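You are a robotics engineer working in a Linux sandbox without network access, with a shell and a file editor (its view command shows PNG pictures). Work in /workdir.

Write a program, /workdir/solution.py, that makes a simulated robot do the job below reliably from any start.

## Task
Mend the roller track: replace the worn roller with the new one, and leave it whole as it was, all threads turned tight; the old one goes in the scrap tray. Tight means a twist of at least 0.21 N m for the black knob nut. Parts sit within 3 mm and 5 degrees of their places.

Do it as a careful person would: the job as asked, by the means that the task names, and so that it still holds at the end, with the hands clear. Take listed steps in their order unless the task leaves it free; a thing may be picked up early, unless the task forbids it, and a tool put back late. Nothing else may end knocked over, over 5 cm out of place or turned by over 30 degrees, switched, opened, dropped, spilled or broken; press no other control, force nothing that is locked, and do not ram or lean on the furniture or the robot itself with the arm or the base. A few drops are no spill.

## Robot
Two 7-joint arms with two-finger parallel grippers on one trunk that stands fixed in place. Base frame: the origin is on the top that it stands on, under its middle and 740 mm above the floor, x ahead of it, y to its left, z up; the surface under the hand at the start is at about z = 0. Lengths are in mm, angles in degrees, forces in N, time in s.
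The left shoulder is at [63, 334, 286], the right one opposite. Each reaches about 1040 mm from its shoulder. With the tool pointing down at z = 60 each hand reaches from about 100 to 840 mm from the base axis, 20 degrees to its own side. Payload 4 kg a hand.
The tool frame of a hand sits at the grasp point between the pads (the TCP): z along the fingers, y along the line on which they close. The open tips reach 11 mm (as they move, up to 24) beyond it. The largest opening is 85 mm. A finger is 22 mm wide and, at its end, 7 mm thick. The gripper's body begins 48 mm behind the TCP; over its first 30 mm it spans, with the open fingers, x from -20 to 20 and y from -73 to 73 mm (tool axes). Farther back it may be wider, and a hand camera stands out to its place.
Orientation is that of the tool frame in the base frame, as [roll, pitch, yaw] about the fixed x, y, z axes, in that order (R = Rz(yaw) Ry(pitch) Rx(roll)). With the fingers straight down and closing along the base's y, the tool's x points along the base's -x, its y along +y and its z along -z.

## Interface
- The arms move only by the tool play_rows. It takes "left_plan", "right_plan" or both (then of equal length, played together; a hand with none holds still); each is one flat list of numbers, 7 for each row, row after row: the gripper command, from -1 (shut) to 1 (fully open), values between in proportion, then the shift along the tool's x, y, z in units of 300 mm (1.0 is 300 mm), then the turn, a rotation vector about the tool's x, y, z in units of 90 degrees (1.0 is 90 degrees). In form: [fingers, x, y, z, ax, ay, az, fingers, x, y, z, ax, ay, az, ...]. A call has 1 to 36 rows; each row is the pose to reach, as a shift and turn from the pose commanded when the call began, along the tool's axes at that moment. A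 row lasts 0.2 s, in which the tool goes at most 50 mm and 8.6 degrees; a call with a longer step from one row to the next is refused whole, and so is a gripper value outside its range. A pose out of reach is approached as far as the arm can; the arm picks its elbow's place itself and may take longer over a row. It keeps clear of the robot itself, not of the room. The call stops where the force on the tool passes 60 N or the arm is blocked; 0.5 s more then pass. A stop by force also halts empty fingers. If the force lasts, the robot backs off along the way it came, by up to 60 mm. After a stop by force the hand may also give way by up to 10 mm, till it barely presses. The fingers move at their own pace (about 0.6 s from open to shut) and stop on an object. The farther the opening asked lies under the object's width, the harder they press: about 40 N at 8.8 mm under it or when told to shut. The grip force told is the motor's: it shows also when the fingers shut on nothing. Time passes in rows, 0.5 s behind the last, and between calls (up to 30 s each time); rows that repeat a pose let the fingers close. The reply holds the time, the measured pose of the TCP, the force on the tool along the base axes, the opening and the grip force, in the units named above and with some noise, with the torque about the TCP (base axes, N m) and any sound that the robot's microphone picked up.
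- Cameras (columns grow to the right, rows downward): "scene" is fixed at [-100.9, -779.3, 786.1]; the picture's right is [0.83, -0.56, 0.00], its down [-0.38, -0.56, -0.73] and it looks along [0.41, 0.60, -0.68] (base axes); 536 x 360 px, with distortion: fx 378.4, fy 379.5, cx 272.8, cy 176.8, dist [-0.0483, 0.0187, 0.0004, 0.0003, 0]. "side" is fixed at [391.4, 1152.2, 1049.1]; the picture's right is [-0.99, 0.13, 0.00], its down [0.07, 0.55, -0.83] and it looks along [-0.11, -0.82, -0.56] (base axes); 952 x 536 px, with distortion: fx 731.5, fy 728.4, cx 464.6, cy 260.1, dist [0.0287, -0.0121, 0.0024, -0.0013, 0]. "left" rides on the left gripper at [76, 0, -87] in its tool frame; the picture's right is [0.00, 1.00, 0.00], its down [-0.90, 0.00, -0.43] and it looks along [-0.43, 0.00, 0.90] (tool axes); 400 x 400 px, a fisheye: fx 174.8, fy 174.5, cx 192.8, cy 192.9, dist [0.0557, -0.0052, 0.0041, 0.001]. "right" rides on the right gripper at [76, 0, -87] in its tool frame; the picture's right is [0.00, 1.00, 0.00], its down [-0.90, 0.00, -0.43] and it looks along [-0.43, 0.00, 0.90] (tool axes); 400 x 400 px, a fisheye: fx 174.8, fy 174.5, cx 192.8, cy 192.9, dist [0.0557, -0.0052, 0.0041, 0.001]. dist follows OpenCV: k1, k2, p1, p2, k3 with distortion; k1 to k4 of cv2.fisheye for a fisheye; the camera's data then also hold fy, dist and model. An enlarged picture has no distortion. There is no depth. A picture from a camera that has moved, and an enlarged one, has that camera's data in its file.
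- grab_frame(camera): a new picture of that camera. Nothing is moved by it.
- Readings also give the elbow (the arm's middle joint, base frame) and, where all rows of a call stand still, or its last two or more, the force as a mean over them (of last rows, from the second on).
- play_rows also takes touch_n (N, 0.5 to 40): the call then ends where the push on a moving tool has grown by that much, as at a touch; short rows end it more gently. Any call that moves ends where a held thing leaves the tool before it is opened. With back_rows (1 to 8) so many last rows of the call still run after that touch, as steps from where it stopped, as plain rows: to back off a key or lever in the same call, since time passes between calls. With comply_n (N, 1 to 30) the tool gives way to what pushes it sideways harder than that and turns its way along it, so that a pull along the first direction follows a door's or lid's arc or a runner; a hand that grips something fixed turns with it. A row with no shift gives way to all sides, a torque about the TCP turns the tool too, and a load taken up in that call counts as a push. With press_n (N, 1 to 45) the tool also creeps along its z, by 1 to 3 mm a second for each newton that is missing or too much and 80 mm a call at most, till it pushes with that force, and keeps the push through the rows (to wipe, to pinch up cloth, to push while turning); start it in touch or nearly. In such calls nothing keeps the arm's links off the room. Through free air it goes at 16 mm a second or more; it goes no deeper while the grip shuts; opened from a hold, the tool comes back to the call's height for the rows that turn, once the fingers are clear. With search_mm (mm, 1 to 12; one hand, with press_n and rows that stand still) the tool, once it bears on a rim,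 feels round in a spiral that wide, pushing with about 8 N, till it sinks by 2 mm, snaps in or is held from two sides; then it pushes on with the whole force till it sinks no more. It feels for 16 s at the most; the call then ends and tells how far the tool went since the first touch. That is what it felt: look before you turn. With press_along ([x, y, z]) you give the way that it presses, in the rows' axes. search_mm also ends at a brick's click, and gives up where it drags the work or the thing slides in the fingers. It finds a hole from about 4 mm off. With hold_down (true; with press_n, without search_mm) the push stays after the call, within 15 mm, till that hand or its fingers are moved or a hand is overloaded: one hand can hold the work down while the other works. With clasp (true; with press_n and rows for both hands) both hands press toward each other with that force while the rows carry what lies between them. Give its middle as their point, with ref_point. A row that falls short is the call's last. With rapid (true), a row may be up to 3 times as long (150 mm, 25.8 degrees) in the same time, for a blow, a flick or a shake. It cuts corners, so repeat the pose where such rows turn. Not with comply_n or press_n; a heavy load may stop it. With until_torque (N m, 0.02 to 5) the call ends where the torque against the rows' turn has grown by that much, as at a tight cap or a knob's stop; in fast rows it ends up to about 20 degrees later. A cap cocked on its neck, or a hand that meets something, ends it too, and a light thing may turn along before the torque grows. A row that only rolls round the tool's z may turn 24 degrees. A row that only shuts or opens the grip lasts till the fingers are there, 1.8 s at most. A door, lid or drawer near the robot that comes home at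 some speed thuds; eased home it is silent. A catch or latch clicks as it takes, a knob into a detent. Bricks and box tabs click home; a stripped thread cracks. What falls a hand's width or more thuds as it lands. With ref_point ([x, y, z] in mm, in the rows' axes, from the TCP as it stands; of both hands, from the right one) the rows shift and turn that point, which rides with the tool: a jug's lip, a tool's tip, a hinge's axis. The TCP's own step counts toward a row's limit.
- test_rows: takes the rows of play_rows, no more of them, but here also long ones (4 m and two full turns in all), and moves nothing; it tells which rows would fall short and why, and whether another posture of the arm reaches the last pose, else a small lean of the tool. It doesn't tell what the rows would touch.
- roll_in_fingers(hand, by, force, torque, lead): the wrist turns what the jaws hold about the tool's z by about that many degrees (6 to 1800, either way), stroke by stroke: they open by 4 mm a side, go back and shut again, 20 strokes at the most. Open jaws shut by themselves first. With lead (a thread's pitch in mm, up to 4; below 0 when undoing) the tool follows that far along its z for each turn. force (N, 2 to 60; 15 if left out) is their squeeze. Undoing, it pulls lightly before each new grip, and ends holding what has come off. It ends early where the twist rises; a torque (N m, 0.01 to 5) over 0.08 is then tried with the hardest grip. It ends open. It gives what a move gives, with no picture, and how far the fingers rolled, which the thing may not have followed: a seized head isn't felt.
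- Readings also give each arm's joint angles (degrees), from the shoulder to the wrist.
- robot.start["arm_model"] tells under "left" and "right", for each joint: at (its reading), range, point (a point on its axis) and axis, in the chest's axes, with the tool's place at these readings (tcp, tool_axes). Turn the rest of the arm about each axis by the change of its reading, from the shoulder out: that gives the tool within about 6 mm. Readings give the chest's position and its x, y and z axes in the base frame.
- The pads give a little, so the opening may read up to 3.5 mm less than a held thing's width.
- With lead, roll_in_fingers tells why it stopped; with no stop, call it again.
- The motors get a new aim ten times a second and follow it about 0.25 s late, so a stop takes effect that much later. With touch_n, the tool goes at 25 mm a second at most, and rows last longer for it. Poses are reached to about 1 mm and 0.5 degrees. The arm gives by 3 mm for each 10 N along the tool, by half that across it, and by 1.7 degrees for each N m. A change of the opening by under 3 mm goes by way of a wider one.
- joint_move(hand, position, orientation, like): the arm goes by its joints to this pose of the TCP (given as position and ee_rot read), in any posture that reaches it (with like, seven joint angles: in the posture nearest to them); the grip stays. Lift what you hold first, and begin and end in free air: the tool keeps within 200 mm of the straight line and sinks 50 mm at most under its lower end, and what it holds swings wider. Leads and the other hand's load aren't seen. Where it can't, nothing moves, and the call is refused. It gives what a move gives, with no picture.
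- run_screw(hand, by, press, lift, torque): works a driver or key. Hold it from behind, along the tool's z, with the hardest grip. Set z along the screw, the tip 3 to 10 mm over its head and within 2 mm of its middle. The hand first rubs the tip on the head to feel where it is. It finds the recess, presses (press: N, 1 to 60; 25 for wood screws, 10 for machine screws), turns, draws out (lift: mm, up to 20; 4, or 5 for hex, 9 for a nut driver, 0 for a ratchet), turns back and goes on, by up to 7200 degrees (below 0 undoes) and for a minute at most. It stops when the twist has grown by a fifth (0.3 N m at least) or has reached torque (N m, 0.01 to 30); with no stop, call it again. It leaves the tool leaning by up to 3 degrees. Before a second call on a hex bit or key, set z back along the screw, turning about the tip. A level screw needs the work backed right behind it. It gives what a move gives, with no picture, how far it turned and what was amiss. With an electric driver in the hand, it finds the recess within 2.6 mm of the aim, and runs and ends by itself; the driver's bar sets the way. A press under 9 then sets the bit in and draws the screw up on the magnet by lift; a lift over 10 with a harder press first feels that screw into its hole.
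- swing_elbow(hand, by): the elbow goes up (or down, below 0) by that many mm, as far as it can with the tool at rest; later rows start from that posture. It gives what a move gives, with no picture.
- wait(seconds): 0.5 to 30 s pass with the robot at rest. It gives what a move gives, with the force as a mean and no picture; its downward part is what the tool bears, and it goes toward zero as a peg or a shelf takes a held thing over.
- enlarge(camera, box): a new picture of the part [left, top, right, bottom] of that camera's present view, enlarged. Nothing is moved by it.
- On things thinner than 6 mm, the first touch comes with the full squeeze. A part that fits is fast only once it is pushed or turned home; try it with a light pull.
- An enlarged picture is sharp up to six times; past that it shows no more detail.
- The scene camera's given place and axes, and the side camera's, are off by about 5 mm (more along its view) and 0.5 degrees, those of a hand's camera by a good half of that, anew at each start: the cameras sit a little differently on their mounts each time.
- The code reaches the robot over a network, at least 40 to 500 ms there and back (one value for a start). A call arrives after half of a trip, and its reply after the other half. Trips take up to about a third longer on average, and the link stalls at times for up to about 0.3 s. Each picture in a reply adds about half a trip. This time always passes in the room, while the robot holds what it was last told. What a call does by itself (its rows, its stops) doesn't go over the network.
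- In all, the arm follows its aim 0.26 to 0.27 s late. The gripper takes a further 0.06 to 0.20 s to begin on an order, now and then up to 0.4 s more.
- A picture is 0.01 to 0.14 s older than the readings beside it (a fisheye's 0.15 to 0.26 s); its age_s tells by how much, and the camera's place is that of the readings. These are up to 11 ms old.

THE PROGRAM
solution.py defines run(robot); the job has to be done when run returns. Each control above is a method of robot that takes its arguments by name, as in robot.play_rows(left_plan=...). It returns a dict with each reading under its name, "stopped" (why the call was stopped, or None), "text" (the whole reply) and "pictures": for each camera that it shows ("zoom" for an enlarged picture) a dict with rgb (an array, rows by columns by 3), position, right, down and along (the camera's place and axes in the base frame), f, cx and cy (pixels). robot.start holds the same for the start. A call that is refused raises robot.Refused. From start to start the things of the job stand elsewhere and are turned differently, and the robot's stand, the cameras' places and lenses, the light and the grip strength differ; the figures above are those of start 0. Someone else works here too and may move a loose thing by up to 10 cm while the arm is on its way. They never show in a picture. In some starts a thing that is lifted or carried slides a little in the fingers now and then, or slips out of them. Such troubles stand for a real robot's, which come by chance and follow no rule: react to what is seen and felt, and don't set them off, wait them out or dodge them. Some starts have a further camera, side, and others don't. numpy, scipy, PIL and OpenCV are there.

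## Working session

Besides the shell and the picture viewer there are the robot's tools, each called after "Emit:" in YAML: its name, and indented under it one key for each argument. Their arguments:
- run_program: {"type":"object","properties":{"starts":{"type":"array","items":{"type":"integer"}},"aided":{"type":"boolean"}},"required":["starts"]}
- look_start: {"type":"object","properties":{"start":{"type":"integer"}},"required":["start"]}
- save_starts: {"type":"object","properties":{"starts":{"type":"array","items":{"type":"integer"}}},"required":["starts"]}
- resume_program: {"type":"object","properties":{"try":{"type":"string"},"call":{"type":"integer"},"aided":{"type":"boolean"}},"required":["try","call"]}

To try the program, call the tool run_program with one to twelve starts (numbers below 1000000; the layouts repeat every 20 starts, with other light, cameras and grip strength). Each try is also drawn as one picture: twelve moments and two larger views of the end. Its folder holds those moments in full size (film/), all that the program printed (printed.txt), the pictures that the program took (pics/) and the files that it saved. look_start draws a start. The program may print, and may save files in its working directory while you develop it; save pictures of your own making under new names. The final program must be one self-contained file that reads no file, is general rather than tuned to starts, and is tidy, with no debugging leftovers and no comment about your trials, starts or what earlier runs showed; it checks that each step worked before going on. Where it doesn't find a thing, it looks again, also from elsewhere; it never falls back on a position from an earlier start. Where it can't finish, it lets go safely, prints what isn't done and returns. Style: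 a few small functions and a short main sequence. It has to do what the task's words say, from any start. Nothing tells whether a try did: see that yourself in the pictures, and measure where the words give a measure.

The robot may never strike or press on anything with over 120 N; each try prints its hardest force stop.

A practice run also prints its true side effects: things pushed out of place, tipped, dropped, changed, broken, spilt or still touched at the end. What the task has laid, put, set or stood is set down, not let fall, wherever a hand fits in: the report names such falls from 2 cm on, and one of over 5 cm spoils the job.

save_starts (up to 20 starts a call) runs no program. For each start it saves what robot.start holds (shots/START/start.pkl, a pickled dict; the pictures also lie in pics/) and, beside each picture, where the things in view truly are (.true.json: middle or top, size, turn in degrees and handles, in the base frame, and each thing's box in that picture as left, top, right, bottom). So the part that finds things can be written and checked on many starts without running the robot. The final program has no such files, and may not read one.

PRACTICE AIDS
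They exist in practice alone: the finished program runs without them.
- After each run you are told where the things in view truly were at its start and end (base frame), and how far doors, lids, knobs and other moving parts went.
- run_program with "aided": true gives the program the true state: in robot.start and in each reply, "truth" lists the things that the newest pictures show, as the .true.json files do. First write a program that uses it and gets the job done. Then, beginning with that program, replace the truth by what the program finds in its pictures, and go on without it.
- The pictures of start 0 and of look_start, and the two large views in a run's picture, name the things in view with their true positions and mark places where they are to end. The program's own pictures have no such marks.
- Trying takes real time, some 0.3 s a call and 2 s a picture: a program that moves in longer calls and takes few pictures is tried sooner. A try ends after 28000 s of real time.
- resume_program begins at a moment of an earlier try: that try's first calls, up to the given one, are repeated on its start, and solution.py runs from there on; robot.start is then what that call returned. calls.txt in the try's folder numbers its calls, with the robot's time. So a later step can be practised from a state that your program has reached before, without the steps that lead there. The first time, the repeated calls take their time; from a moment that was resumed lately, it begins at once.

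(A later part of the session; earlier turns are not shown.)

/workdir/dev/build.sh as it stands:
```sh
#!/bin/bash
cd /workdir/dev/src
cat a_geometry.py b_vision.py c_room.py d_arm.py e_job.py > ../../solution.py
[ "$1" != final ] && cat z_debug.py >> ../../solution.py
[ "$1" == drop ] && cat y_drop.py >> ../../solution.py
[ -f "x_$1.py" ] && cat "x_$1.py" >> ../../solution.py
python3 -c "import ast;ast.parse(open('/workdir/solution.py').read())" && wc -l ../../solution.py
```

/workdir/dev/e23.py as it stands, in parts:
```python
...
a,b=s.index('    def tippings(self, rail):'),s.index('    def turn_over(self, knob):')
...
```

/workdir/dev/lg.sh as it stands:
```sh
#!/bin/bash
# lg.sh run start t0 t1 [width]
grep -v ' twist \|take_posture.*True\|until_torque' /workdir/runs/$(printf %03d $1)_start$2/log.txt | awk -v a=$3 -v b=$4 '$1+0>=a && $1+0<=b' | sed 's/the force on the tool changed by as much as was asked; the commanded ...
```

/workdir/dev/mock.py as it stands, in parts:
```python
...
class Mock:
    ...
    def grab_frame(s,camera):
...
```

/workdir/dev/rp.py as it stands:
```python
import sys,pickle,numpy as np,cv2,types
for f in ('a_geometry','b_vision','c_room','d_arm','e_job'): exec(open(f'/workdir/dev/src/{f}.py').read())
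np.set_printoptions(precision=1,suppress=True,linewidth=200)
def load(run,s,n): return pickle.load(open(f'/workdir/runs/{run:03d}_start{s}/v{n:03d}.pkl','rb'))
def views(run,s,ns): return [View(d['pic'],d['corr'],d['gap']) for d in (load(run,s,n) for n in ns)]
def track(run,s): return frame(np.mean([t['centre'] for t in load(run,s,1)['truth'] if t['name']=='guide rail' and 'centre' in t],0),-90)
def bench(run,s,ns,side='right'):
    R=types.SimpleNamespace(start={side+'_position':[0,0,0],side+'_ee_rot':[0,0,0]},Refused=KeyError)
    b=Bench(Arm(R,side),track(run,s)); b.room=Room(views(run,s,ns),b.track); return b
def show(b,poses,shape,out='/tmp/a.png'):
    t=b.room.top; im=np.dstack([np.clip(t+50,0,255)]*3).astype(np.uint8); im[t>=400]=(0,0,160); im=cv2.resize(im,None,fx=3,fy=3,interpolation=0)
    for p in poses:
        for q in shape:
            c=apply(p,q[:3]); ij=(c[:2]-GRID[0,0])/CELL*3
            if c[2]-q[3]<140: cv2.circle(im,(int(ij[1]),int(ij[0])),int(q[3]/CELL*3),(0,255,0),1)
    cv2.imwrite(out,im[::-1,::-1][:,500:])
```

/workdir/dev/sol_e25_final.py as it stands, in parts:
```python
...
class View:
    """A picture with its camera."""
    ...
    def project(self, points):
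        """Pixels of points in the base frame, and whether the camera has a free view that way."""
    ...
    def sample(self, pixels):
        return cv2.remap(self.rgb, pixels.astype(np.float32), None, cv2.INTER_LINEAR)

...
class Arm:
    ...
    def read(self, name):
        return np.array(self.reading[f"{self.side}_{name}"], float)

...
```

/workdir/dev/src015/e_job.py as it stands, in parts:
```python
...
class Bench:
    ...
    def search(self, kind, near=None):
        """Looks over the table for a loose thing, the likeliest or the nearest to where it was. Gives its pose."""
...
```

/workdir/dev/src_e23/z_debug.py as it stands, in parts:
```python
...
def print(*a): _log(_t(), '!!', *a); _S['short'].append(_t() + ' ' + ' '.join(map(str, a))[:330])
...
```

```bash
cd /workdir/dev; ./build.sh debug
```

```text
1193 ../../solution.py
```

Emit:
run_program:
  starts: [805,808]
  aided: true

```text
start 805: the program ran to its end; ended at 1023 s after 353 calls; force stops 0; side effects: none; picture: runs/050_start805/film.png
truly, at the start (base frame, mm): roller middle [290.0, -185.0, 36.0], turned -90.0 degrees; roller middle [290.0, -235.0, 36.0], turned -90.0 degrees; roller middle [290.0, -285.0, 36.0], turned -90.0 degrees; roller middle [290.0, -335.0, 36.0], turned -90.0 degrees; roller middle [317.0, -32.0, 28.0], turned -57.0 degrees; roller middle [290.0, -435.0, 36.0], turned -90.0 degrees; guide rail middle [222.0, -310.0, 54.0], turned -90.0 degrees; guide rail middle [358.0, -310.0, 54.0], turned -90.0 degrees; black knob nut middle [222.0, -310.0, 70.0], turned -90.0 degrees; black knob nut middle [358.0, -310.0, 70.0], turned -90.0 degrees; worn roller middle [290.0, -385.0, 36.0], turned -90.0 degrees; scrap tray top [300.0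, -610.0, 4.0], turned -90.0 degrees; leaflet middle [604.0, -433.0, 133.0], turned -93.0 degrees; roller rest middle [317.0, -31.0, 17.0], turned -57.0 degrees; scrap tray middle [300.0, -610.0, 18.0], turned -90.0 degrees; signal lamp middle [370.0, 220.0, 45.0], turned -90.0 degrees
truly, at the end (base frame, mm): roller middle [290.0, -185.0, 36.0], turned -90.0 degrees; roller middle [290.0, -235.0, 36.0], turned -90.0 degrees; roller middle [290.0, -285.0, 36.0], turned -90.0 degrees; roller middle [290.0, -335.0, 36.0], turned -90.0 degrees; roller middle [290.0, -385.0, 36.0], turned -90.0 degrees; roller middle [290.0, -435.0, 36.0], turned -90.0 degrees; guide rail middle [222.0, -310.0, 54.0], turned -90.0 degrees; guide rail middle [357.0, -310.0, 54.0], turned -90.0 degrees; black knob nut middle [222.0, -310.0, 69.0], turned -111.0 degrees; black knob nut middle [358.0, -310.0, 69.0], turned -78.0 degrees; worn roller middle [301.0, -608.0, 18.0], turned -90.0 degrees; scrap tray top [300.0, -610.0, 4.0], turned -90.0 degrees; roller rest middle [317.0, -32.0, 17.0], turned -58.0 degrees; scrap tray middle [300.0, -610.0, 18.0], turned -90.0 degrees; leaflet middle [604.0, -433.0, 133.0], turned -93.0 degrees; yellow cell nest middle [275.0, 842.0, 6.0], turned -90.0 degrees
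 
END 1023.2 searches 2

start 808: the program ran to its end; ended at 1138 s after 376 calls; force stops 0; side effects: none; picture: runs/050_start808/film.png
truly, at the start (base frame, mm): roller middle [240.0, -85.0, 36.0], turned -90.0 degrees; roller middle [240.0, -135.0, 36.0], turned -90.0 degrees; roller middle [240.0, -185.0, 36.0], turned -90.0 degrees; roller middle [240.0, -235.0, 36.0], turned -90.0 degrees; roller middle [177.0, 21.0, 28.0], turned -78.0 degrees; roller middle [240.0, -335.0, 36.0], turned -90.0 degrees; guide rail middle [172.0, -210.0, 54.0], turned -90.0 degrees; guide rail middle [308.0, -210.0, 54.0], turned -90.0 degrees; black knob nut middle [172.0, -210.0, 70.0], turned -90.0 degrees; black knob nut middle [308.0, -210.0, 70.0], turned -90.0 degrees; worn roller middle [240.0, -285.0, 36.0], turned -90.0 degrees; scrap tray top [250.0, -510.0, 4.0], turned -90.0 degrees; leaflet middle [517.0, -290.0, 133.0], turned -78.0 degrees; scrap tray middle [250.0, -510.0, 18.0], turned -90.0 degrees
truly, at the end (base frame, mm): roller middle [240.0, -85.0, 36.0], turned -90.0 degrees; roller middle [240.0, -135.0, 36.0], turned -90.0 degrees; roller middle [240.0, -185.0, 36.0], turned -90.0 degrees; roller middle [240.0, -235.0, 36.0], turned -90.0 degrees; roller middle [241.0, -285.0, 36.0], turned -90.0 degrees; roller middle [240.0, -335.0, 36.0], turned -90.0 degrees; guide rail middle [171.0, -210.0, 54.0], turned -90.0 degrees; guide rail middle [308.0, -209.0, 54.0], turned -90.0 degrees; black knob nut middle [172.0, -210.0, 69.0], turned 89.0 degrees; black knob nut middle [308.0, -210.0, 69.0], turned -40.0 degrees; worn roller middle [250.0, -508.0, 18.0], turned -90.0 degrees; scrap tray top [250.0, -510.0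, 4.0], turned -90.0 degrees; roller rest middle [177.0, 21.0, 17.0], turned -78.0 degrees; leaflet middle [517.0, -290.0, 133.0], turned -78.0 degrees; scrap tray middle [250.0, -510.0, 18.0], turned -90.0 degrees
 443.6 Trouble: the arm did not get where it was sent. 
END 1138.1 searches 1
```

```bash
cd /workdir/dev; cp sol_e25_final.py ../solution.py; ./lg.sh 50 808 400 520 420 | grep -v unreachable; awk '$2>600 && $2<900 && $4!="play_rows"' ../runs/049_start805/calls.txt | tr '\n' ';'; ls ../runs/049_start805/pics | grep png | tr '\n' ' '; cat src/x_resume.py
```

```text
 404.4 f 33 ['touch_n'] [315.4 52. 27. 180.2 0.1 -0. ] lag [ 0.6 0. -6. ] F [-0.7, 0.7, 0.2] Tz -0.01 gap 28.2 44.7 J [ 20 63 -63 102 65 61 71] stopped in row 33 (right hand): the force on the tool changed by as much as was asked; the commanded pose now lies on the row's li 
 404.4 lower True
 407.7 deliver sunk -1.0
 407.7 > survey {'wide': False}
 422.8 > take_off near rail 
 429.6 choose near rail pick [ 172.2 -206.8 75.6 90.2 15. -0. ] place [ 91.5 -620. 29.5 0.2 15. -0. ] target [ 88. -620. 8. -179.8 0. 0. ]
 432.5 fit v017 rail guess [ 172.2 -210.3 54. -89.8 0. 0. ] -> [ 172.5 -209.6 54. -89.9 0. 0. ] sup 1.00 ('TRUE', [172.0, -210.0, 54.0], -90.0, 0) 
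 432.5 locate rail 1 fits -> [ 172.5 -209.6 54. -89.9 0. 0. ] ('TRUE', [172.0, -210.0, 54.0], -90.0, 0)
 436.6 f 10 ['touch_n'] [ 172.6 -205.8 75.9 90.2 15. 0.1] lag [-0.1 -0.3 -0.3] F [-0.3, -0.1, 0.7] Tz 0.05 gap 27.8 0.2 J [ 58 21 -3 144 17 30 13] 
 437.9 fit v018 rail guess [ 172.5 -209.6 54. -89.9 0. 0. ] -> [ 173. -209.9 54.6 -89.8 -0.1 -0. ] sup 1.00 ('TRUE', [172.0, -210.0, 54.0], -90.0, 0) 
 440.9 f 10 ['touch_n'] [ 172. -205.5 121.7 90.2 15. 0.1] lag [ 0.5 -0.6 -0.2] F [-0.3, -0.3, -0.9] Tz -0.02 gap 18.3 44.9 J [ 56 12 -6 140 12 42 18] 
 440.9 route 20 top 122
 443.6 f 21 [] [ 269.6 -392.7 121.6 46.2 14.6 0.2] lag [-178.1 -227.3 -0.1] F [0.6, -1.0, 0.3] Tz -0.02 gap 0.0 36.2 J [ 13 15 18 136 10 40 42] stopped in row 10 (right hand): the held thing left the tool; the commanded pose is now the measured one 
 443.6 !! Trouble: the arm did not get where it was sent.
 443.6 > recover 
 445.8 > survey {'wide': False}
 459.3 fit v021 rail guess [ 312. -236. 8. 88. 0. 0.] -> [ 311.3 -230.3 8. 90.1 0. 0. ] sup 0.26 ('TRUE', [308.0, -210.0, 54.0], -90.0, 0) 
 459.3 locate rail 7 fits -> [ 244.6 -295.3 62.5 -112.8 4.1 -0. ] ('TRUE', [245.0, -296.0, 61.0], -113.0, 5)
 459.3 > take_off near rail 
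 465.7 choose near rail pick [ 245.4 -293.5 84.2 67.2 10.9 0. ] place [ 319.5 -668. 29.5 0.2 15. -0. ] target [ 316. -668. 8. -179.8 0. 0. ]
 468.6 fit v022 rail guess [ 244.6 -295.3 62.5 -112.8 4.1 -0. ] -> [ 245.1 -295.7 62.5 -112.9 4.1 -0. ] sup 0.71 ('TRUE', [245.0, -296.0, 61.0], -113.0, 5) 
 468.6 locate rail 1 fits -> [ 245.1 -295.7 62.5 -112.9 4.1 -0. ] ('TRUE', [245.0, -296.0, 61.0], -113.0, 5)
 472.3 f 8 ['touch_n'] [ 245.9 -293.8 84.2 67. 10.9 0.3] lag [-0. -0.1 0. ] F [-0.1, -0.8, 0.6] Tz -0.02 gap 28.1 0.0 J [ 16 18 -8 144 21 28 24] 
 473.6 fit v023 rail guess [ 245.1 -295.7 62.5 -112.9 4.1 -0. ] -> [ 245.7 -295.8 62.7 -113. 3.8 -0. ] sup 0.95 ('TRUE', [245.0, -296.0, 61.0], -113.0, 5) 
 476.3 f 8 ['touch_n'] [ 246. -294.3 122.4 67. 10.9 0.3] lag [-0.1 0.4 -0.7] F [0.4, 0.4, -1.1] Tz 0.01 gap 18.2 45.0 J [ 13 10 -11 140 15 39 31] 
 476.3 route 15 top 122
 488.4 f 33 ['touch_n'] [ 319.4 -668.4 32.3 0.2 15.2 -0.2] lag [ 0.1 0.4 -7.8] F [0.0, 1.5, -0.1] Tz -0.02 gap 18.2 45.0 J [-36 45 15 100 1 46 46] stopped in row 32 (right hand): the force on the tool changed by as much as was asked; the commanded pose now lies on the row's li 
 488.4 lower True
 491.4 deliver sunk -2.8
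 491.4 > survey {'wide': False}
 504.4 > take_off far rail 
 513.4 choose far rail pick [ 308.2 -209.8 73.5 -89.8 0. -0. ] place [ 100. -608. 27.5 -89.8 0. -0. ] target [ 100. -608. 8. -89.8 0. 0. ]
 516.3 fit v027 rail guess [ 308.2 -209.8 54. -89.8 0. 0. ] -> [ 308.3 -210.1 54. -89.8 0. 0. ] sup 0.95 ('TRUE', [308.0, -210.0, 54.0], -90.0, 0) 
 516.3 locate rail 1 fits -> [ 308.3 -210.1 54. -89.8 0. 0. ] ('TRUE', [308.0, -210.0, 54.0], -90.0, 0)
226 602.0 s grab_frame;230 608.6 s grab_frame;233 616.9 s grab_frame;238 624.6 s grab_frame;240 629.0 s joint_move;241 629.0 s grab_frame;242 632.3 s joint_move;243 632.4 s grab_frame;244 635.4 s joint_move;245 635.5 s grab_frame;246 642.1 s joint_move;247 642.1 s test_rows;249 644.7 s grab_frame;255 659.9 s grab_frame;262 676.8 s joint_move;263 676.9 s test_rows;274 699.5 s joint_move;285 722.8 s joint_move;298 750.1 s joint_move;299 750.1 s grab_frame;300 752.6 s joint_move;301 752.7 s grab_frame;302 756.0 s joint_move;303 756.1 s grab_frame;304 760.3 s joint_move;305 760.3 s test_rows;307 763.0 s grab_frame;318 792.6 s joint_move;319 792.6 s grab_frame;320 800.9 s joint_move;321 801.0 s grab_frame;322 809.8 s joint_move;323 809.8 s grab_frame;324 818.1 s joint_move;325 818.2 s grab_frame;326 822.4 s joint_move;327 822.5 s grab_frame;328 825.8 s joint_move;329 825.8 s grab_frame;330 829.2 s joint_move;331 829.2 s grab_frame;332 834.7 s joint_move;333 834.8 s test_rows;335 837.4 s grab_frame;342 854.6 s joint_move;343 854.6 s grab_frame;344 863.0 s joint_move;345 863.0 s grab_frame;346 871.8 s joint_move;347 871.9 s grab_frame;348 880.1 s joint_move;349 880.2 s grab_frame;350 884.5 s joint_move;351 884.5 s grab_frame;352 887.8 s joint_move;353 887.9 s grab_frame;354 891.2 s joint_move;355 891.2 s grab_frame;356 898.4 s joint_move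;357 898.5 s test_rows;000_left.png 000_right.png 000_scene.png 000_side.png 008_right.png 011_right.png 014_right.png 016_right.png 020_right.png 023_right.png 025_right.png 028_right.png 030_right.png 033_right.png 102_right.png 104_right.png 107_right.png 143_right.png 145_right.png 147_right.png 152_right.png 156_right.png 166_right.png 168_right.png 170_right.png 175_right.png 179_right.png 189_right.png 191_right.png 193_right.png 202_right.png 208_right.png 211_right.png 213_right.png 216_right.png 220_right.png 224_right.png 227_right.png 232_right.png 236_right.png 238_right.png 240_right.png 244_right.png 249_right.png 252_right.png 257_right.png 260_right.png 262_right.png 265_right.png 269_right.png 273_right.png 276_right.png 282_right.png 285_right.png 287_right.png 289_right.png 293_right.png 300_right.png 346_right.png 348_right.png 350_right.png 354_right.png 367_right.png 369_right.png 372_right.png 374_right.png 376_right.png 378_right.png 380_right.png 384_right.png 393_right.png 395_right.png 397_right.png 399_right.png 401_right.png 403_right.png 405_right.png 410_right.png 416_right.png 451_right.png 453_right.png 456_right.png 460_right.png 469_right.png 471_right.png 473_right.png 477_right.png 483_right.png 
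# ======================= DEV ONLY: resume =======================
def _bench(robot, side, track, corr):
    arm = Arm(robot, side); _S['arm'] = arm; arm.correction = motion(np.array(corr, float))
    bench = Bench(arm, frame(track[:3], track[3]))
    sides = (("near", -RAIL_Y), ("far", RAIL_Y))
    knobs = [Part(f"{name} knob", KNOB, bench.track @ frame((0, y, KNOB_Z - RAIL_Z))) for name, y in sides]
    rails = [Part(f"{name} rail", RAIL, bench.track @ frame((0, y, 0))) for name, y in sides]
    slots = [bench.track @ frame((x, 0, ROLLER_Z - RAIL_Z), 90) for x in (75, -125, -75, -25, 25, 125)]
    worn = Part("worn roller", WORN, slots[0])
    bench.parts = [*knobs, *rails, worn, *(Part("roller", ROLLER, slot) for slot in slots[1:])]
    for part in bench.parts:
        part.pose, part.seated = part.home, True
    return bench, knobs, rails, worn, Part("new roller", ROLLER, slots[0]), Part("scrap tray", TRAY)
```

```bash
cd /workdir/runs/049_start805/pics; python3 -c "
import cv2,numpy as np
ims=[cv2.resize(cv2.imread(f'{n}_right.png')[130:290,113:273],None,fx=3,fy=3,interpolation=cv2.INTER_CUBIC) for n in (293,300,354,384,410,416)]
ims=[np.uint8(255*(i/255.)**0.6) for i in ims]
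cv2.imwrite('/tmp/a.png',np.vstack([np.hstack(ims[:3]),np.hstack(ims[3:])]))"; sed -n 246,264p ../calls.txt | tr '\n' ';'; cd /workdir/dev; grep -h -B1 -A0 'deliver  sunk' ../runs/04[248]_start*/log.txt >/dev/null; python3 - <<'E'
import glob,re
v=[]
for f in glob.glob('/workdir/runs/0[345]*_start*/log.txt'):
    t=open(f).read()
    for seg in t.split('> screw_on')[1:]:
        m=re.search(r'deliver +sunk (\S+)',seg.split('> ')[0])
        if m: v.append((float(m.group(1)),f.split('/')[3]))
v.sort(); print(len(v)); print(v[:6]); print(v[-22:])
E
```

```text
246 642.1 s joint_move;247 642.1 s test_rows;248 644.7 s play_rows;249 644.7 s grab_frame;250 645.8 s play_rows;251 650.2 s play_rows;252 651.3 s play_rows;253 655.7 s play_rows;254 659.9 s play_rows;255 659.9 s grab_frame;256 661.0 s play_rows;257 663.0 s play_rows;258 670.2 s play_rows;259 671.7 s play_rows;260 672.6 s play_rows;261 674.4 s play_rows;262 676.8 s joint_move;263 676.9 s test_rows;264 679.4 s play_rows;0
[]
[]
```

View /tmp/a.png

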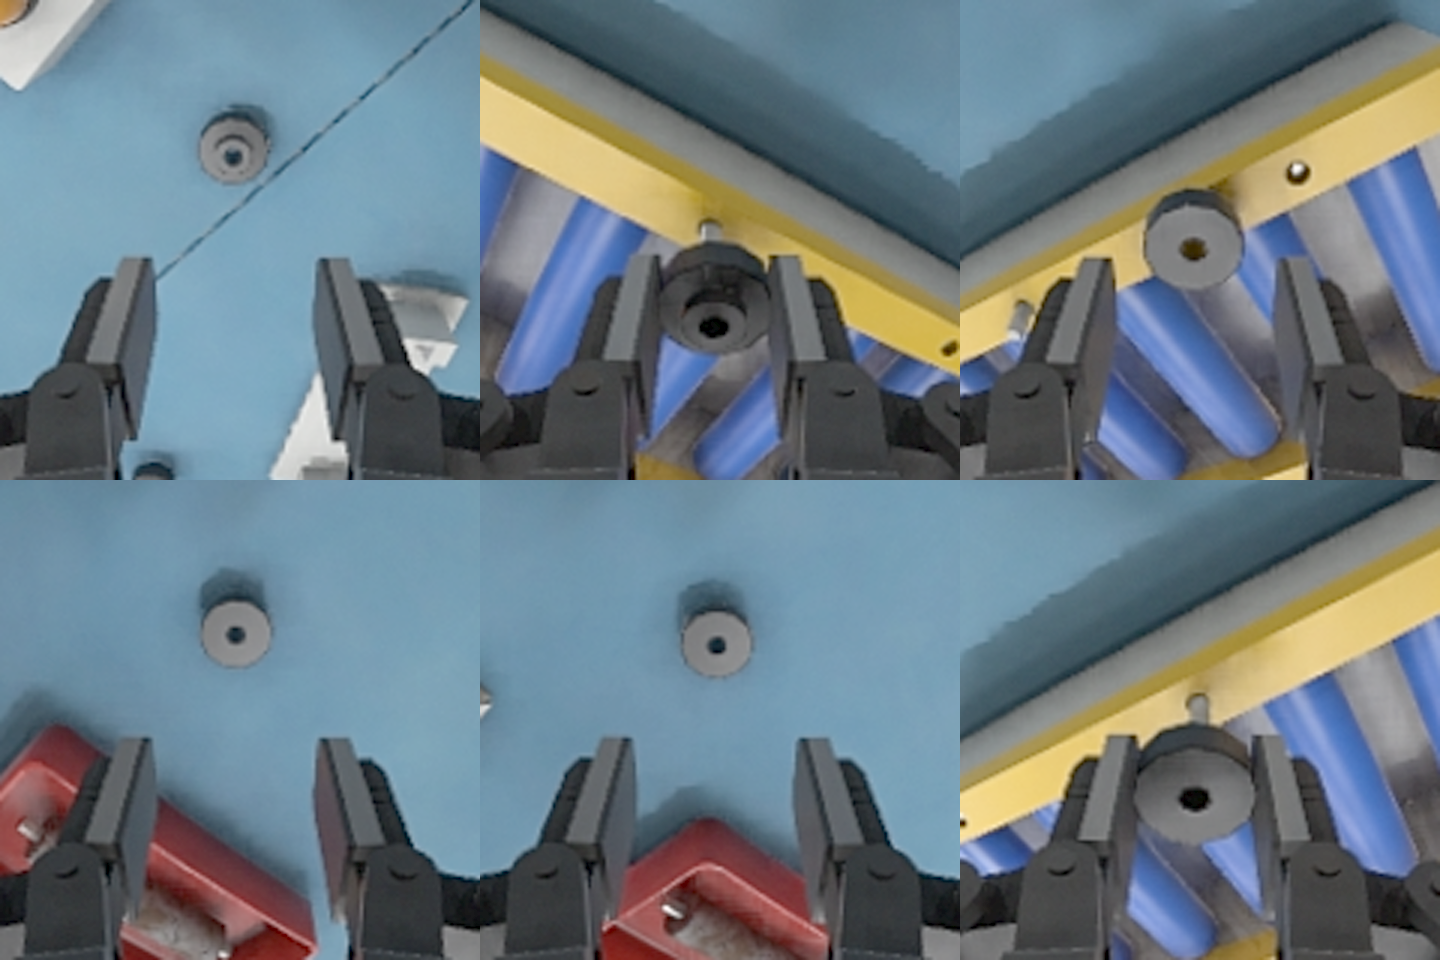

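```bash
cd /workdir/runs/049_start805/pics; sed -n 126,146p ../calls.txt | tr '\n' ';'; cd /workdir/dev;  ./lg.sh 50 805 340 400 260 | grep -v unreachable; cat > t5.py <<'E'
from rp import *
import json,glob
d='/workdir/runs/049_start805/pics/'
def V(n):
    j=json.load(open(f'{d}{n:03d}_right.json')); j['rgb']=cv2.imread(f'{d}{n:03d}_right.png')[...,::-1]; return j
print({k:v for k,v in V(293).items() if k!='rgb'})
E
python3 t5.py
```

```text
126 408.6 s play_rows;127 410.2 s play_rows;128 412.0 s play_rows;129 414.7 s joint_move;130 414.8 s grab_frame;131 418.1 s joint_move;132 418.1 s grab_frame;133 421.2 s joint_move;134 421.2 s grab_frame;135 428.9 s joint_move;136 428.9 s test_rows;137 431.5 s play_rows;138 431.6 s grab_frame;139 432.6 s play_rows;140 435.2 s play_rows;141 436.3 s play_rows;142 436.4 s grab_frame;143 439.0 s play_rows;144 443.4 s play_rows;145 444.4 s play_rows;146 451.6 s play_rows; 356.5 f 5 ['touch_n'] [ 357.6 -310.6 118.7 143.8 0. -0.2] lag [ 0.8 -0.1 -0.2] F [-0.4, 0.5, -0.8] Tz 0.0 gap 25.9 44.5 J [-49 45 -80 128 55 58 79] 
 356.5 choose far knob pick [ 358.4 -310.7 118.5 143.7 -0. -0. ] place [364. 112. 26. 134.8 0. 0. ] target [364. 112. 7.5 134.8 0. 0. ]
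 356.5 route 17 top 118
 369.2 f 33 ['touch_n'] [363.8 111.8 26.2 134.9 -0.1 -0.1] lag [ 0.2 0.2 -5.2] F [-0.2, -0.8, 0.8] Tz 0.01 gap 25.9 45.1 J [ 27 63 -55 86 56 61 39] stopped in row 33 (right hand): the force on the tool changed by as much as was asked; the commanded pose now li
 369.2 lower True
 371.9 deliver sunk -0.2
 371.9 > survey {'wide': False}
 383.9 > take_off near rail 
 389.4 choose near rail pick [ 222.4 -303.2 75.8 89.8 32. -0. ] place [136. 59.2 29.8 89.8 32. -0. ] target [136. 52. 8. -90.2 0. 0. ]
 392.0 fit v017 rail guess [ 222.4 -310.3 54. -90.2 0. 0. ] -> [ 222.6 -310.6 54. -90.2 0. 0. ] sup 0.95 ('TRUE', [222.0, -310.0, 54.0], -90.0, 0) 
 392.0 locate rail 1 fits -> [ 222.6 -310.6 54. -90.2 0. 0. ] ('TRUE', [222.0, -310.0, 54.0], -90.0, 0)
 395.7 f 10 ['touch_n'] [ 222.8 -302.7 76.3 89.7 32. -0.1] lag [-0.2 -0.7 -0.5] F [-0.9, 0.7, -0.9] Tz 0.03 gap 27.7 0.1 J [ 41 31 -11 142 39 41 1] 
 396.7 fit v018 rail guess [ 222.6 -310.6 54. -90.2 0. 0. ] -> [ 222.8 -310.3 54. -90.3 -0.1 0. ] sup 0.86 ('TRUE', [223.0, -310.0, 54.0], -90.0, 0) 
 399.4 f 10 ['touch_n'] [ 222. -302.8 121.2 89.7 32. -0.1] lag [ 0.6 -0.6 0.6] F [-0.5, 0.5, -0.9] Tz -0.01 gap 17.8 44.7 J [ 38 21 -14 140 31 51 10] 
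 399.4 route 15 top 122
{'position': [429.1, 174.5, 205.7], 'right': [0.7061, -0.7082, -0.0008], 'down': [-0.6381, -0.6366, 0.433], 'along': [-0.3071, -0.3052, -0.9014], 'f': 174.8, 'cx': 192.8, 'cy': 192.9, 'fy': 174.5, 'dist': [0.0557, -0.0052, 0.0041, 0.001], 'model': 'fisheye', 'age_s': 0.219}
```

```bash
cd /workdir/dev; sed -n 104,125p ../runs/049_start805/calls.txt | tr '\n' ';'; cat > t5.py <<'E'
from rp import *
import json,glob
d='/workdir/runs/049_start805/pics/'
def V(n):
    j=json.load(open(f'{d}{n:03d}_right.json')); j['rgb']=cv2.imread(f'{d}{n:03d}_right.png')[...,::-1]; return View(j)
ims=[]
g=np.dstack([*np.meshgrid(np.linspace(460,260,400),np.linspace(210,10,400),indexing='ij'),np.full((400,400),10)])
for n in (143,147,166,170,189,193,285,289,293):
    v=V(n); p,seen=v.project(g)
    if seen[200,200]:
        im=np.uint8(255*(v.sample(p)/255)**0.6)[...,::-1].copy(); cv2.putText(im,str(n),(5,20),0,0.7,(255,255,255)); ims.append(im)
cv2.imwrite('/tmp/a.png',np.hstack(ims))
E
python3 t5.py
```

```text
104 365.6 s play_rows;105 366.6 s play_rows;106 368.4 s play_rows;107 370.3 s play_rows;108 373.9 s joint_move;109 373.9 s grab_frame;110 377.3 s joint_move;111 377.3 s grab_frame;112 380.4 s joint_move;113 380.4 s grab_frame;114 385.8 s joint_move;115 385.8 s test_rows;116 388.4 s play_rows;117 388.5 s grab_frame;118 389.5 s play_rows;119 392.1 s play_rows;120 393.1 s play_rows;121 393.1 s grab_frame;122 395.8 s play_rows;123 399.6 s play_rows;124 400.5 s play_rows;125 407.7 s play_rows;
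```

View /tmp/a.png

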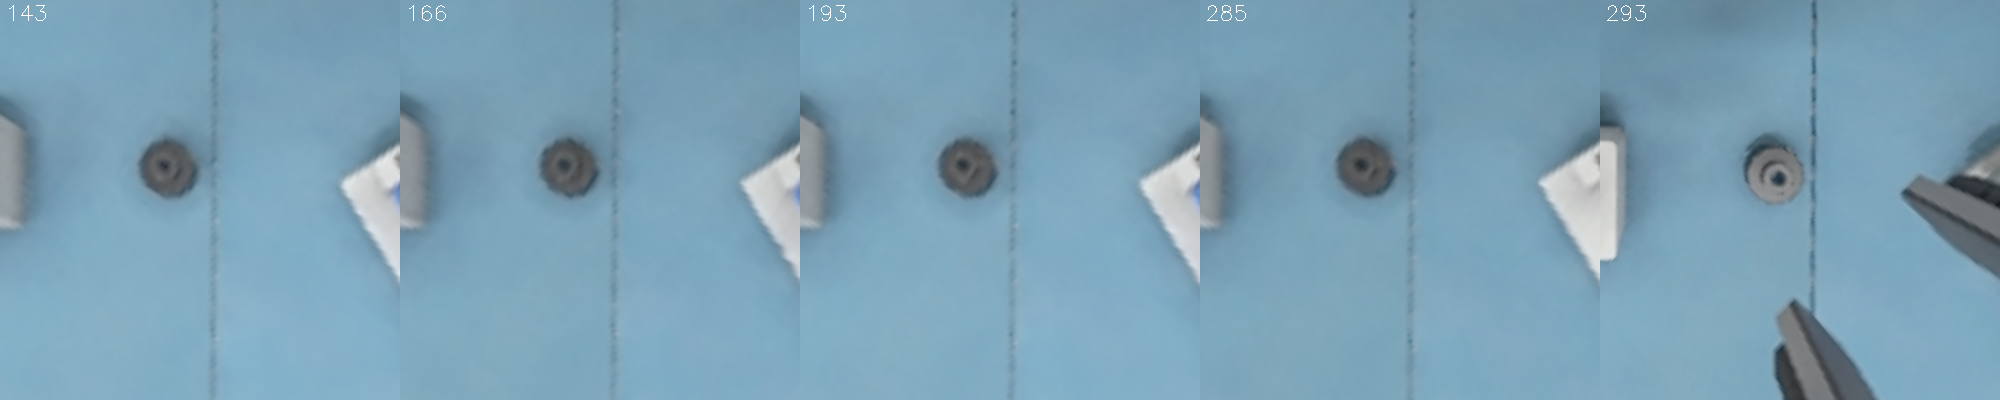

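```bash
cd /workdir; sed -n 96,105p runs/049_start805/calls.txt | tr '\n' ';'; cat > solution.py <<'E'
def run(robot):
    s = robot.start
    print(s['right_position'], s['right_finger_gap'], s['stopped'])
    r = robot.grab_frame(camera='right')
    print([(t['centre'], t['yaw'], t['tilt']) for t in r.get('truth') or [] if t['name'] == 'black knob nut'])
E
```

```text
96 336.4 s play_rows;97 340.8 s play_rows;98 347.0 s play_rows;99 351.4 s play_rows;100 352.9 s play_rows;101 353.1 s test_rows;102 357.3 s play_rows;103 358.2 s play_rows;104 365.6 s play_rows;105 366.6 s play_rows;
```

Emit:
resume_program:
  try: "049_start805"
  call: 104
  aided: true

```text
start 805: the program ran to its end; ended at 366 s after 1 calls; force stops 0; side effects: rt nut1 is still touched; picture: runs/051_start805/film.png
truly, at the start (base frame, mm): roller middle [290.0, -185.0, 36.0], turned -90.0 degrees; roller middle [290.0, -235.0, 36.0], turned -90.0 degrees; roller middle [290.0, -285.0, 36.0], turned -90.0 degrees; roller middle [290.0, -335.0, 36.0], turned -90.0 degrees; roller middle [317.0, -32.0, 28.0], turned -57.0 degrees; roller middle [290.0, -435.0, 36.0], turned -90.0 degrees; guide rail middle [222.0, -310.0, 54.0], turned -90.0 degrees; guide rail middle [358.0, -310.0, 54.0], turned -90.0 degrees; black knob nut middle [222.0, -310.0, 70.0], turned -90.0 degrees; black knob nut middle [358.0, -310.0, 70.0], turned -90.0 degrees; worn roller middle [290.0, -385.0, 36.0], turned -90.0 degrees; scrap tray top [300.0, -610.0, 4.0], turned -90.0 degrees; leaflet middle [604.0, -433.0, 133.0], turned -93.0 degrees; roller rest middle [317.0, -31.0, 17.0], turned -57.0 degrees; scrap tray middle [300.0, -610.0, 18.0], turned -90.0 degrees; signal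 lamp middle [370.0, 220.0, 45.0], turned -90.0 degrees
truly, at the end (base frame, mm): roller middle [290.0, -185.0, 36.0], turned -90.0 degrees; roller middle [290.0, -235.0, 36.0], turned -90.0 degrees; roller middle [290.0, -285.0, 36.0], turned -90.0 degrees; roller middle [290.0, -335.0, 36.0], turned -90.0 degrees; roller middle [317.0, -32.0, 28.0], turned -57.0 degrees; roller middle [290.0, -435.0, 36.0], turned -90.0 degrees; guide rail middle [222.0, -310.0, 54.0], turned -90.0 degrees; guide rail middle [358.0, -310.0, 54.0], turned -90.0 degrees; black knob nut middle [184.0, 4.0, 8.0], turned -67.0 degrees; black knob nut middle [364.0, 112.0, 43.0], turned -23.0 degrees; worn roller middle [290.0, -385.0, 36.0], turned -90.0 degrees; scrap tray top [300.0, -610.0, 4.0], turned -90.0 degrees; signal lamp middle [370.0, 220.0, 45.0], turned -90.0 degrees; roller rest middle [317.0, -31.0, 17.0], turned -57.0 degrees; contact head middle [370.0, 270.0, 29.0], turned -90.0 degrees; contact rack middle [370.0, 295.0, 17.0], turned -90.0 degrees
[363.4, 111.8, 23.7] 26.0 stopped in row 33 (right hand): the force on the tool changed by as much as was asked; the commanded pose now lies on the row's line, as far along as the tool got
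[([184.0, 4.0, 8.0], -67.0, 0), ([364.0, 112.0, 43.0], -23.0, 1)]
```

Emit:
resume_program:
  try: "049_start805"
  call: 103
  aided: true

```text
start 805: the program ran to its end; ended at 358 s after 1 calls; force stops 0; side effects: rt nut1 is still touched; picture: runs/052_start805/film.png
truly, at the start (base frame, mm): roller middle [290.0, -185.0, 36.0], turned -90.0 degrees; roller middle [290.0, -235.0, 36.0], turned -90.0 degrees; roller middle [290.0, -285.0, 36.0], turned -90.0 degrees; roller middle [290.0, -335.0, 36.0], turned -90.0 degrees; roller middle [317.0, -32.0, 28.0], turned -57.0 degrees; roller middle [290.0, -435.0, 36.0], turned -90.0 degrees; guide rail middle [222.0, -310.0, 54.0], turned -90.0 degrees; guide rail middle [358.0, -310.0, 54.0], turned -90.0 degrees; black knob nut middle [222.0, -310.0, 70.0], turned -90.0 degrees; black knob nut middle [358.0, -310.0, 70.0], turned -90.0 degrees; worn roller middle [290.0, -385.0, 36.0], turned -90.0 degrees; scrap tray top [300.0, -610.0, 4.0], turned -90.0 degrees; leaflet middle [604.0, -433.0, 133.0], turned -93.0 degrees; roller rest middle [317.0, -31.0, 17.0], turned -57.0 degrees; scrap tray middle [300.0, -610.0, 18.0], turned -90.0 degrees; signal lamp middle [370.0, 220.0, 45.0], turned -90.0 degrees
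truly, at the end (base frame, mm): roller middle [290.0, -185.0, 36.0], turned -90.0 degrees; roller middle [290.0, -235.0, 36.0], turned -90.0 degrees; roller middle [290.0, -285.0, 36.0], turned -90.0 degrees; roller middle [290.0, -335.0, 36.0], turned -90.0 degrees; roller middle [317.0, -32.0, 28.0], turned -57.0 degrees; roller middle [290.0, -435.0, 36.0], turned -90.0 degrees; guide rail middle [222.0, -310.0, 54.0], turned -90.0 degrees; guide rail middle [358.0, -310.0, 54.0], turned -90.0 degrees; black knob nut middle [184.0, 4.0, 8.0], turned -67.0 degrees; black knob nut middle [365.0, 111.0, 99.0], turned -24.0 degrees; worn roller middle [290.0, -385.0, 36.0], turned -90.0 degrees; scrap tray top [300.0, -610.0, 4.0], turned -90.0 degrees; signal lamp middle [370.0, 220.0, 45.0], turned -90.0 degrees; contact head middle [370.0, 270.0, 29.0], turned -90.0 degrees; roller rest middle [317.0, -31.0, 17.0], turned -57.0 degrees; contact rack middle [370.0, 295.0, 17.0], turned -90.0 degrees
[364.9, 111.5, 117.6] 26.0 None
[([184.0, 4.0, 8.0], -67.0, 0), ([365.0, 112.0, 99.0], -24.0, 0)]
```

```bash
cd /workdir/runs; ls 051_start805/pics 052_start805/pics; python3 -c "
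import cv2,numpy as np,glob
fs=[sorted(glob.glob(d+'_start805/pics/*_right.png'))[-1] for d in ('052','051')]
ims=[cv2.resize(cv2.imread(f)[150:370,83:303],None,fx=3,fy=3,interpolation=cv2.INTER_CUBIC) for f in fs]
cv2.imwrite('/tmp/a.png',np.hstack([np.uint8(255*(i/255.)**0.55) for i in ims]))"
```

```text
051_start805/pics:
140_right.json
140_right.png

052_start805/pics:
138_right.json
138_right.png
```

View /tmp/a.png

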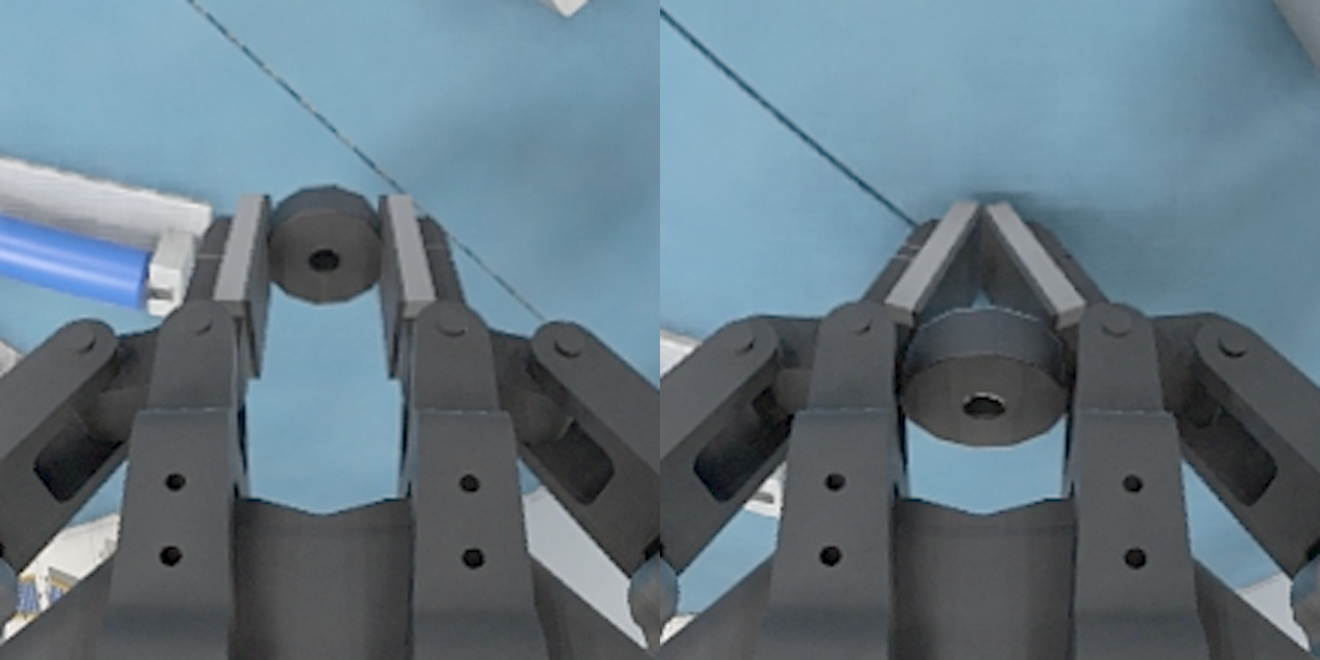

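```bash
cd /workdir/dev; ./build.sh final; cmp ../solution.py sol_e25_final.py && echo same
```

```text
1107 ../../solution.py
same
```

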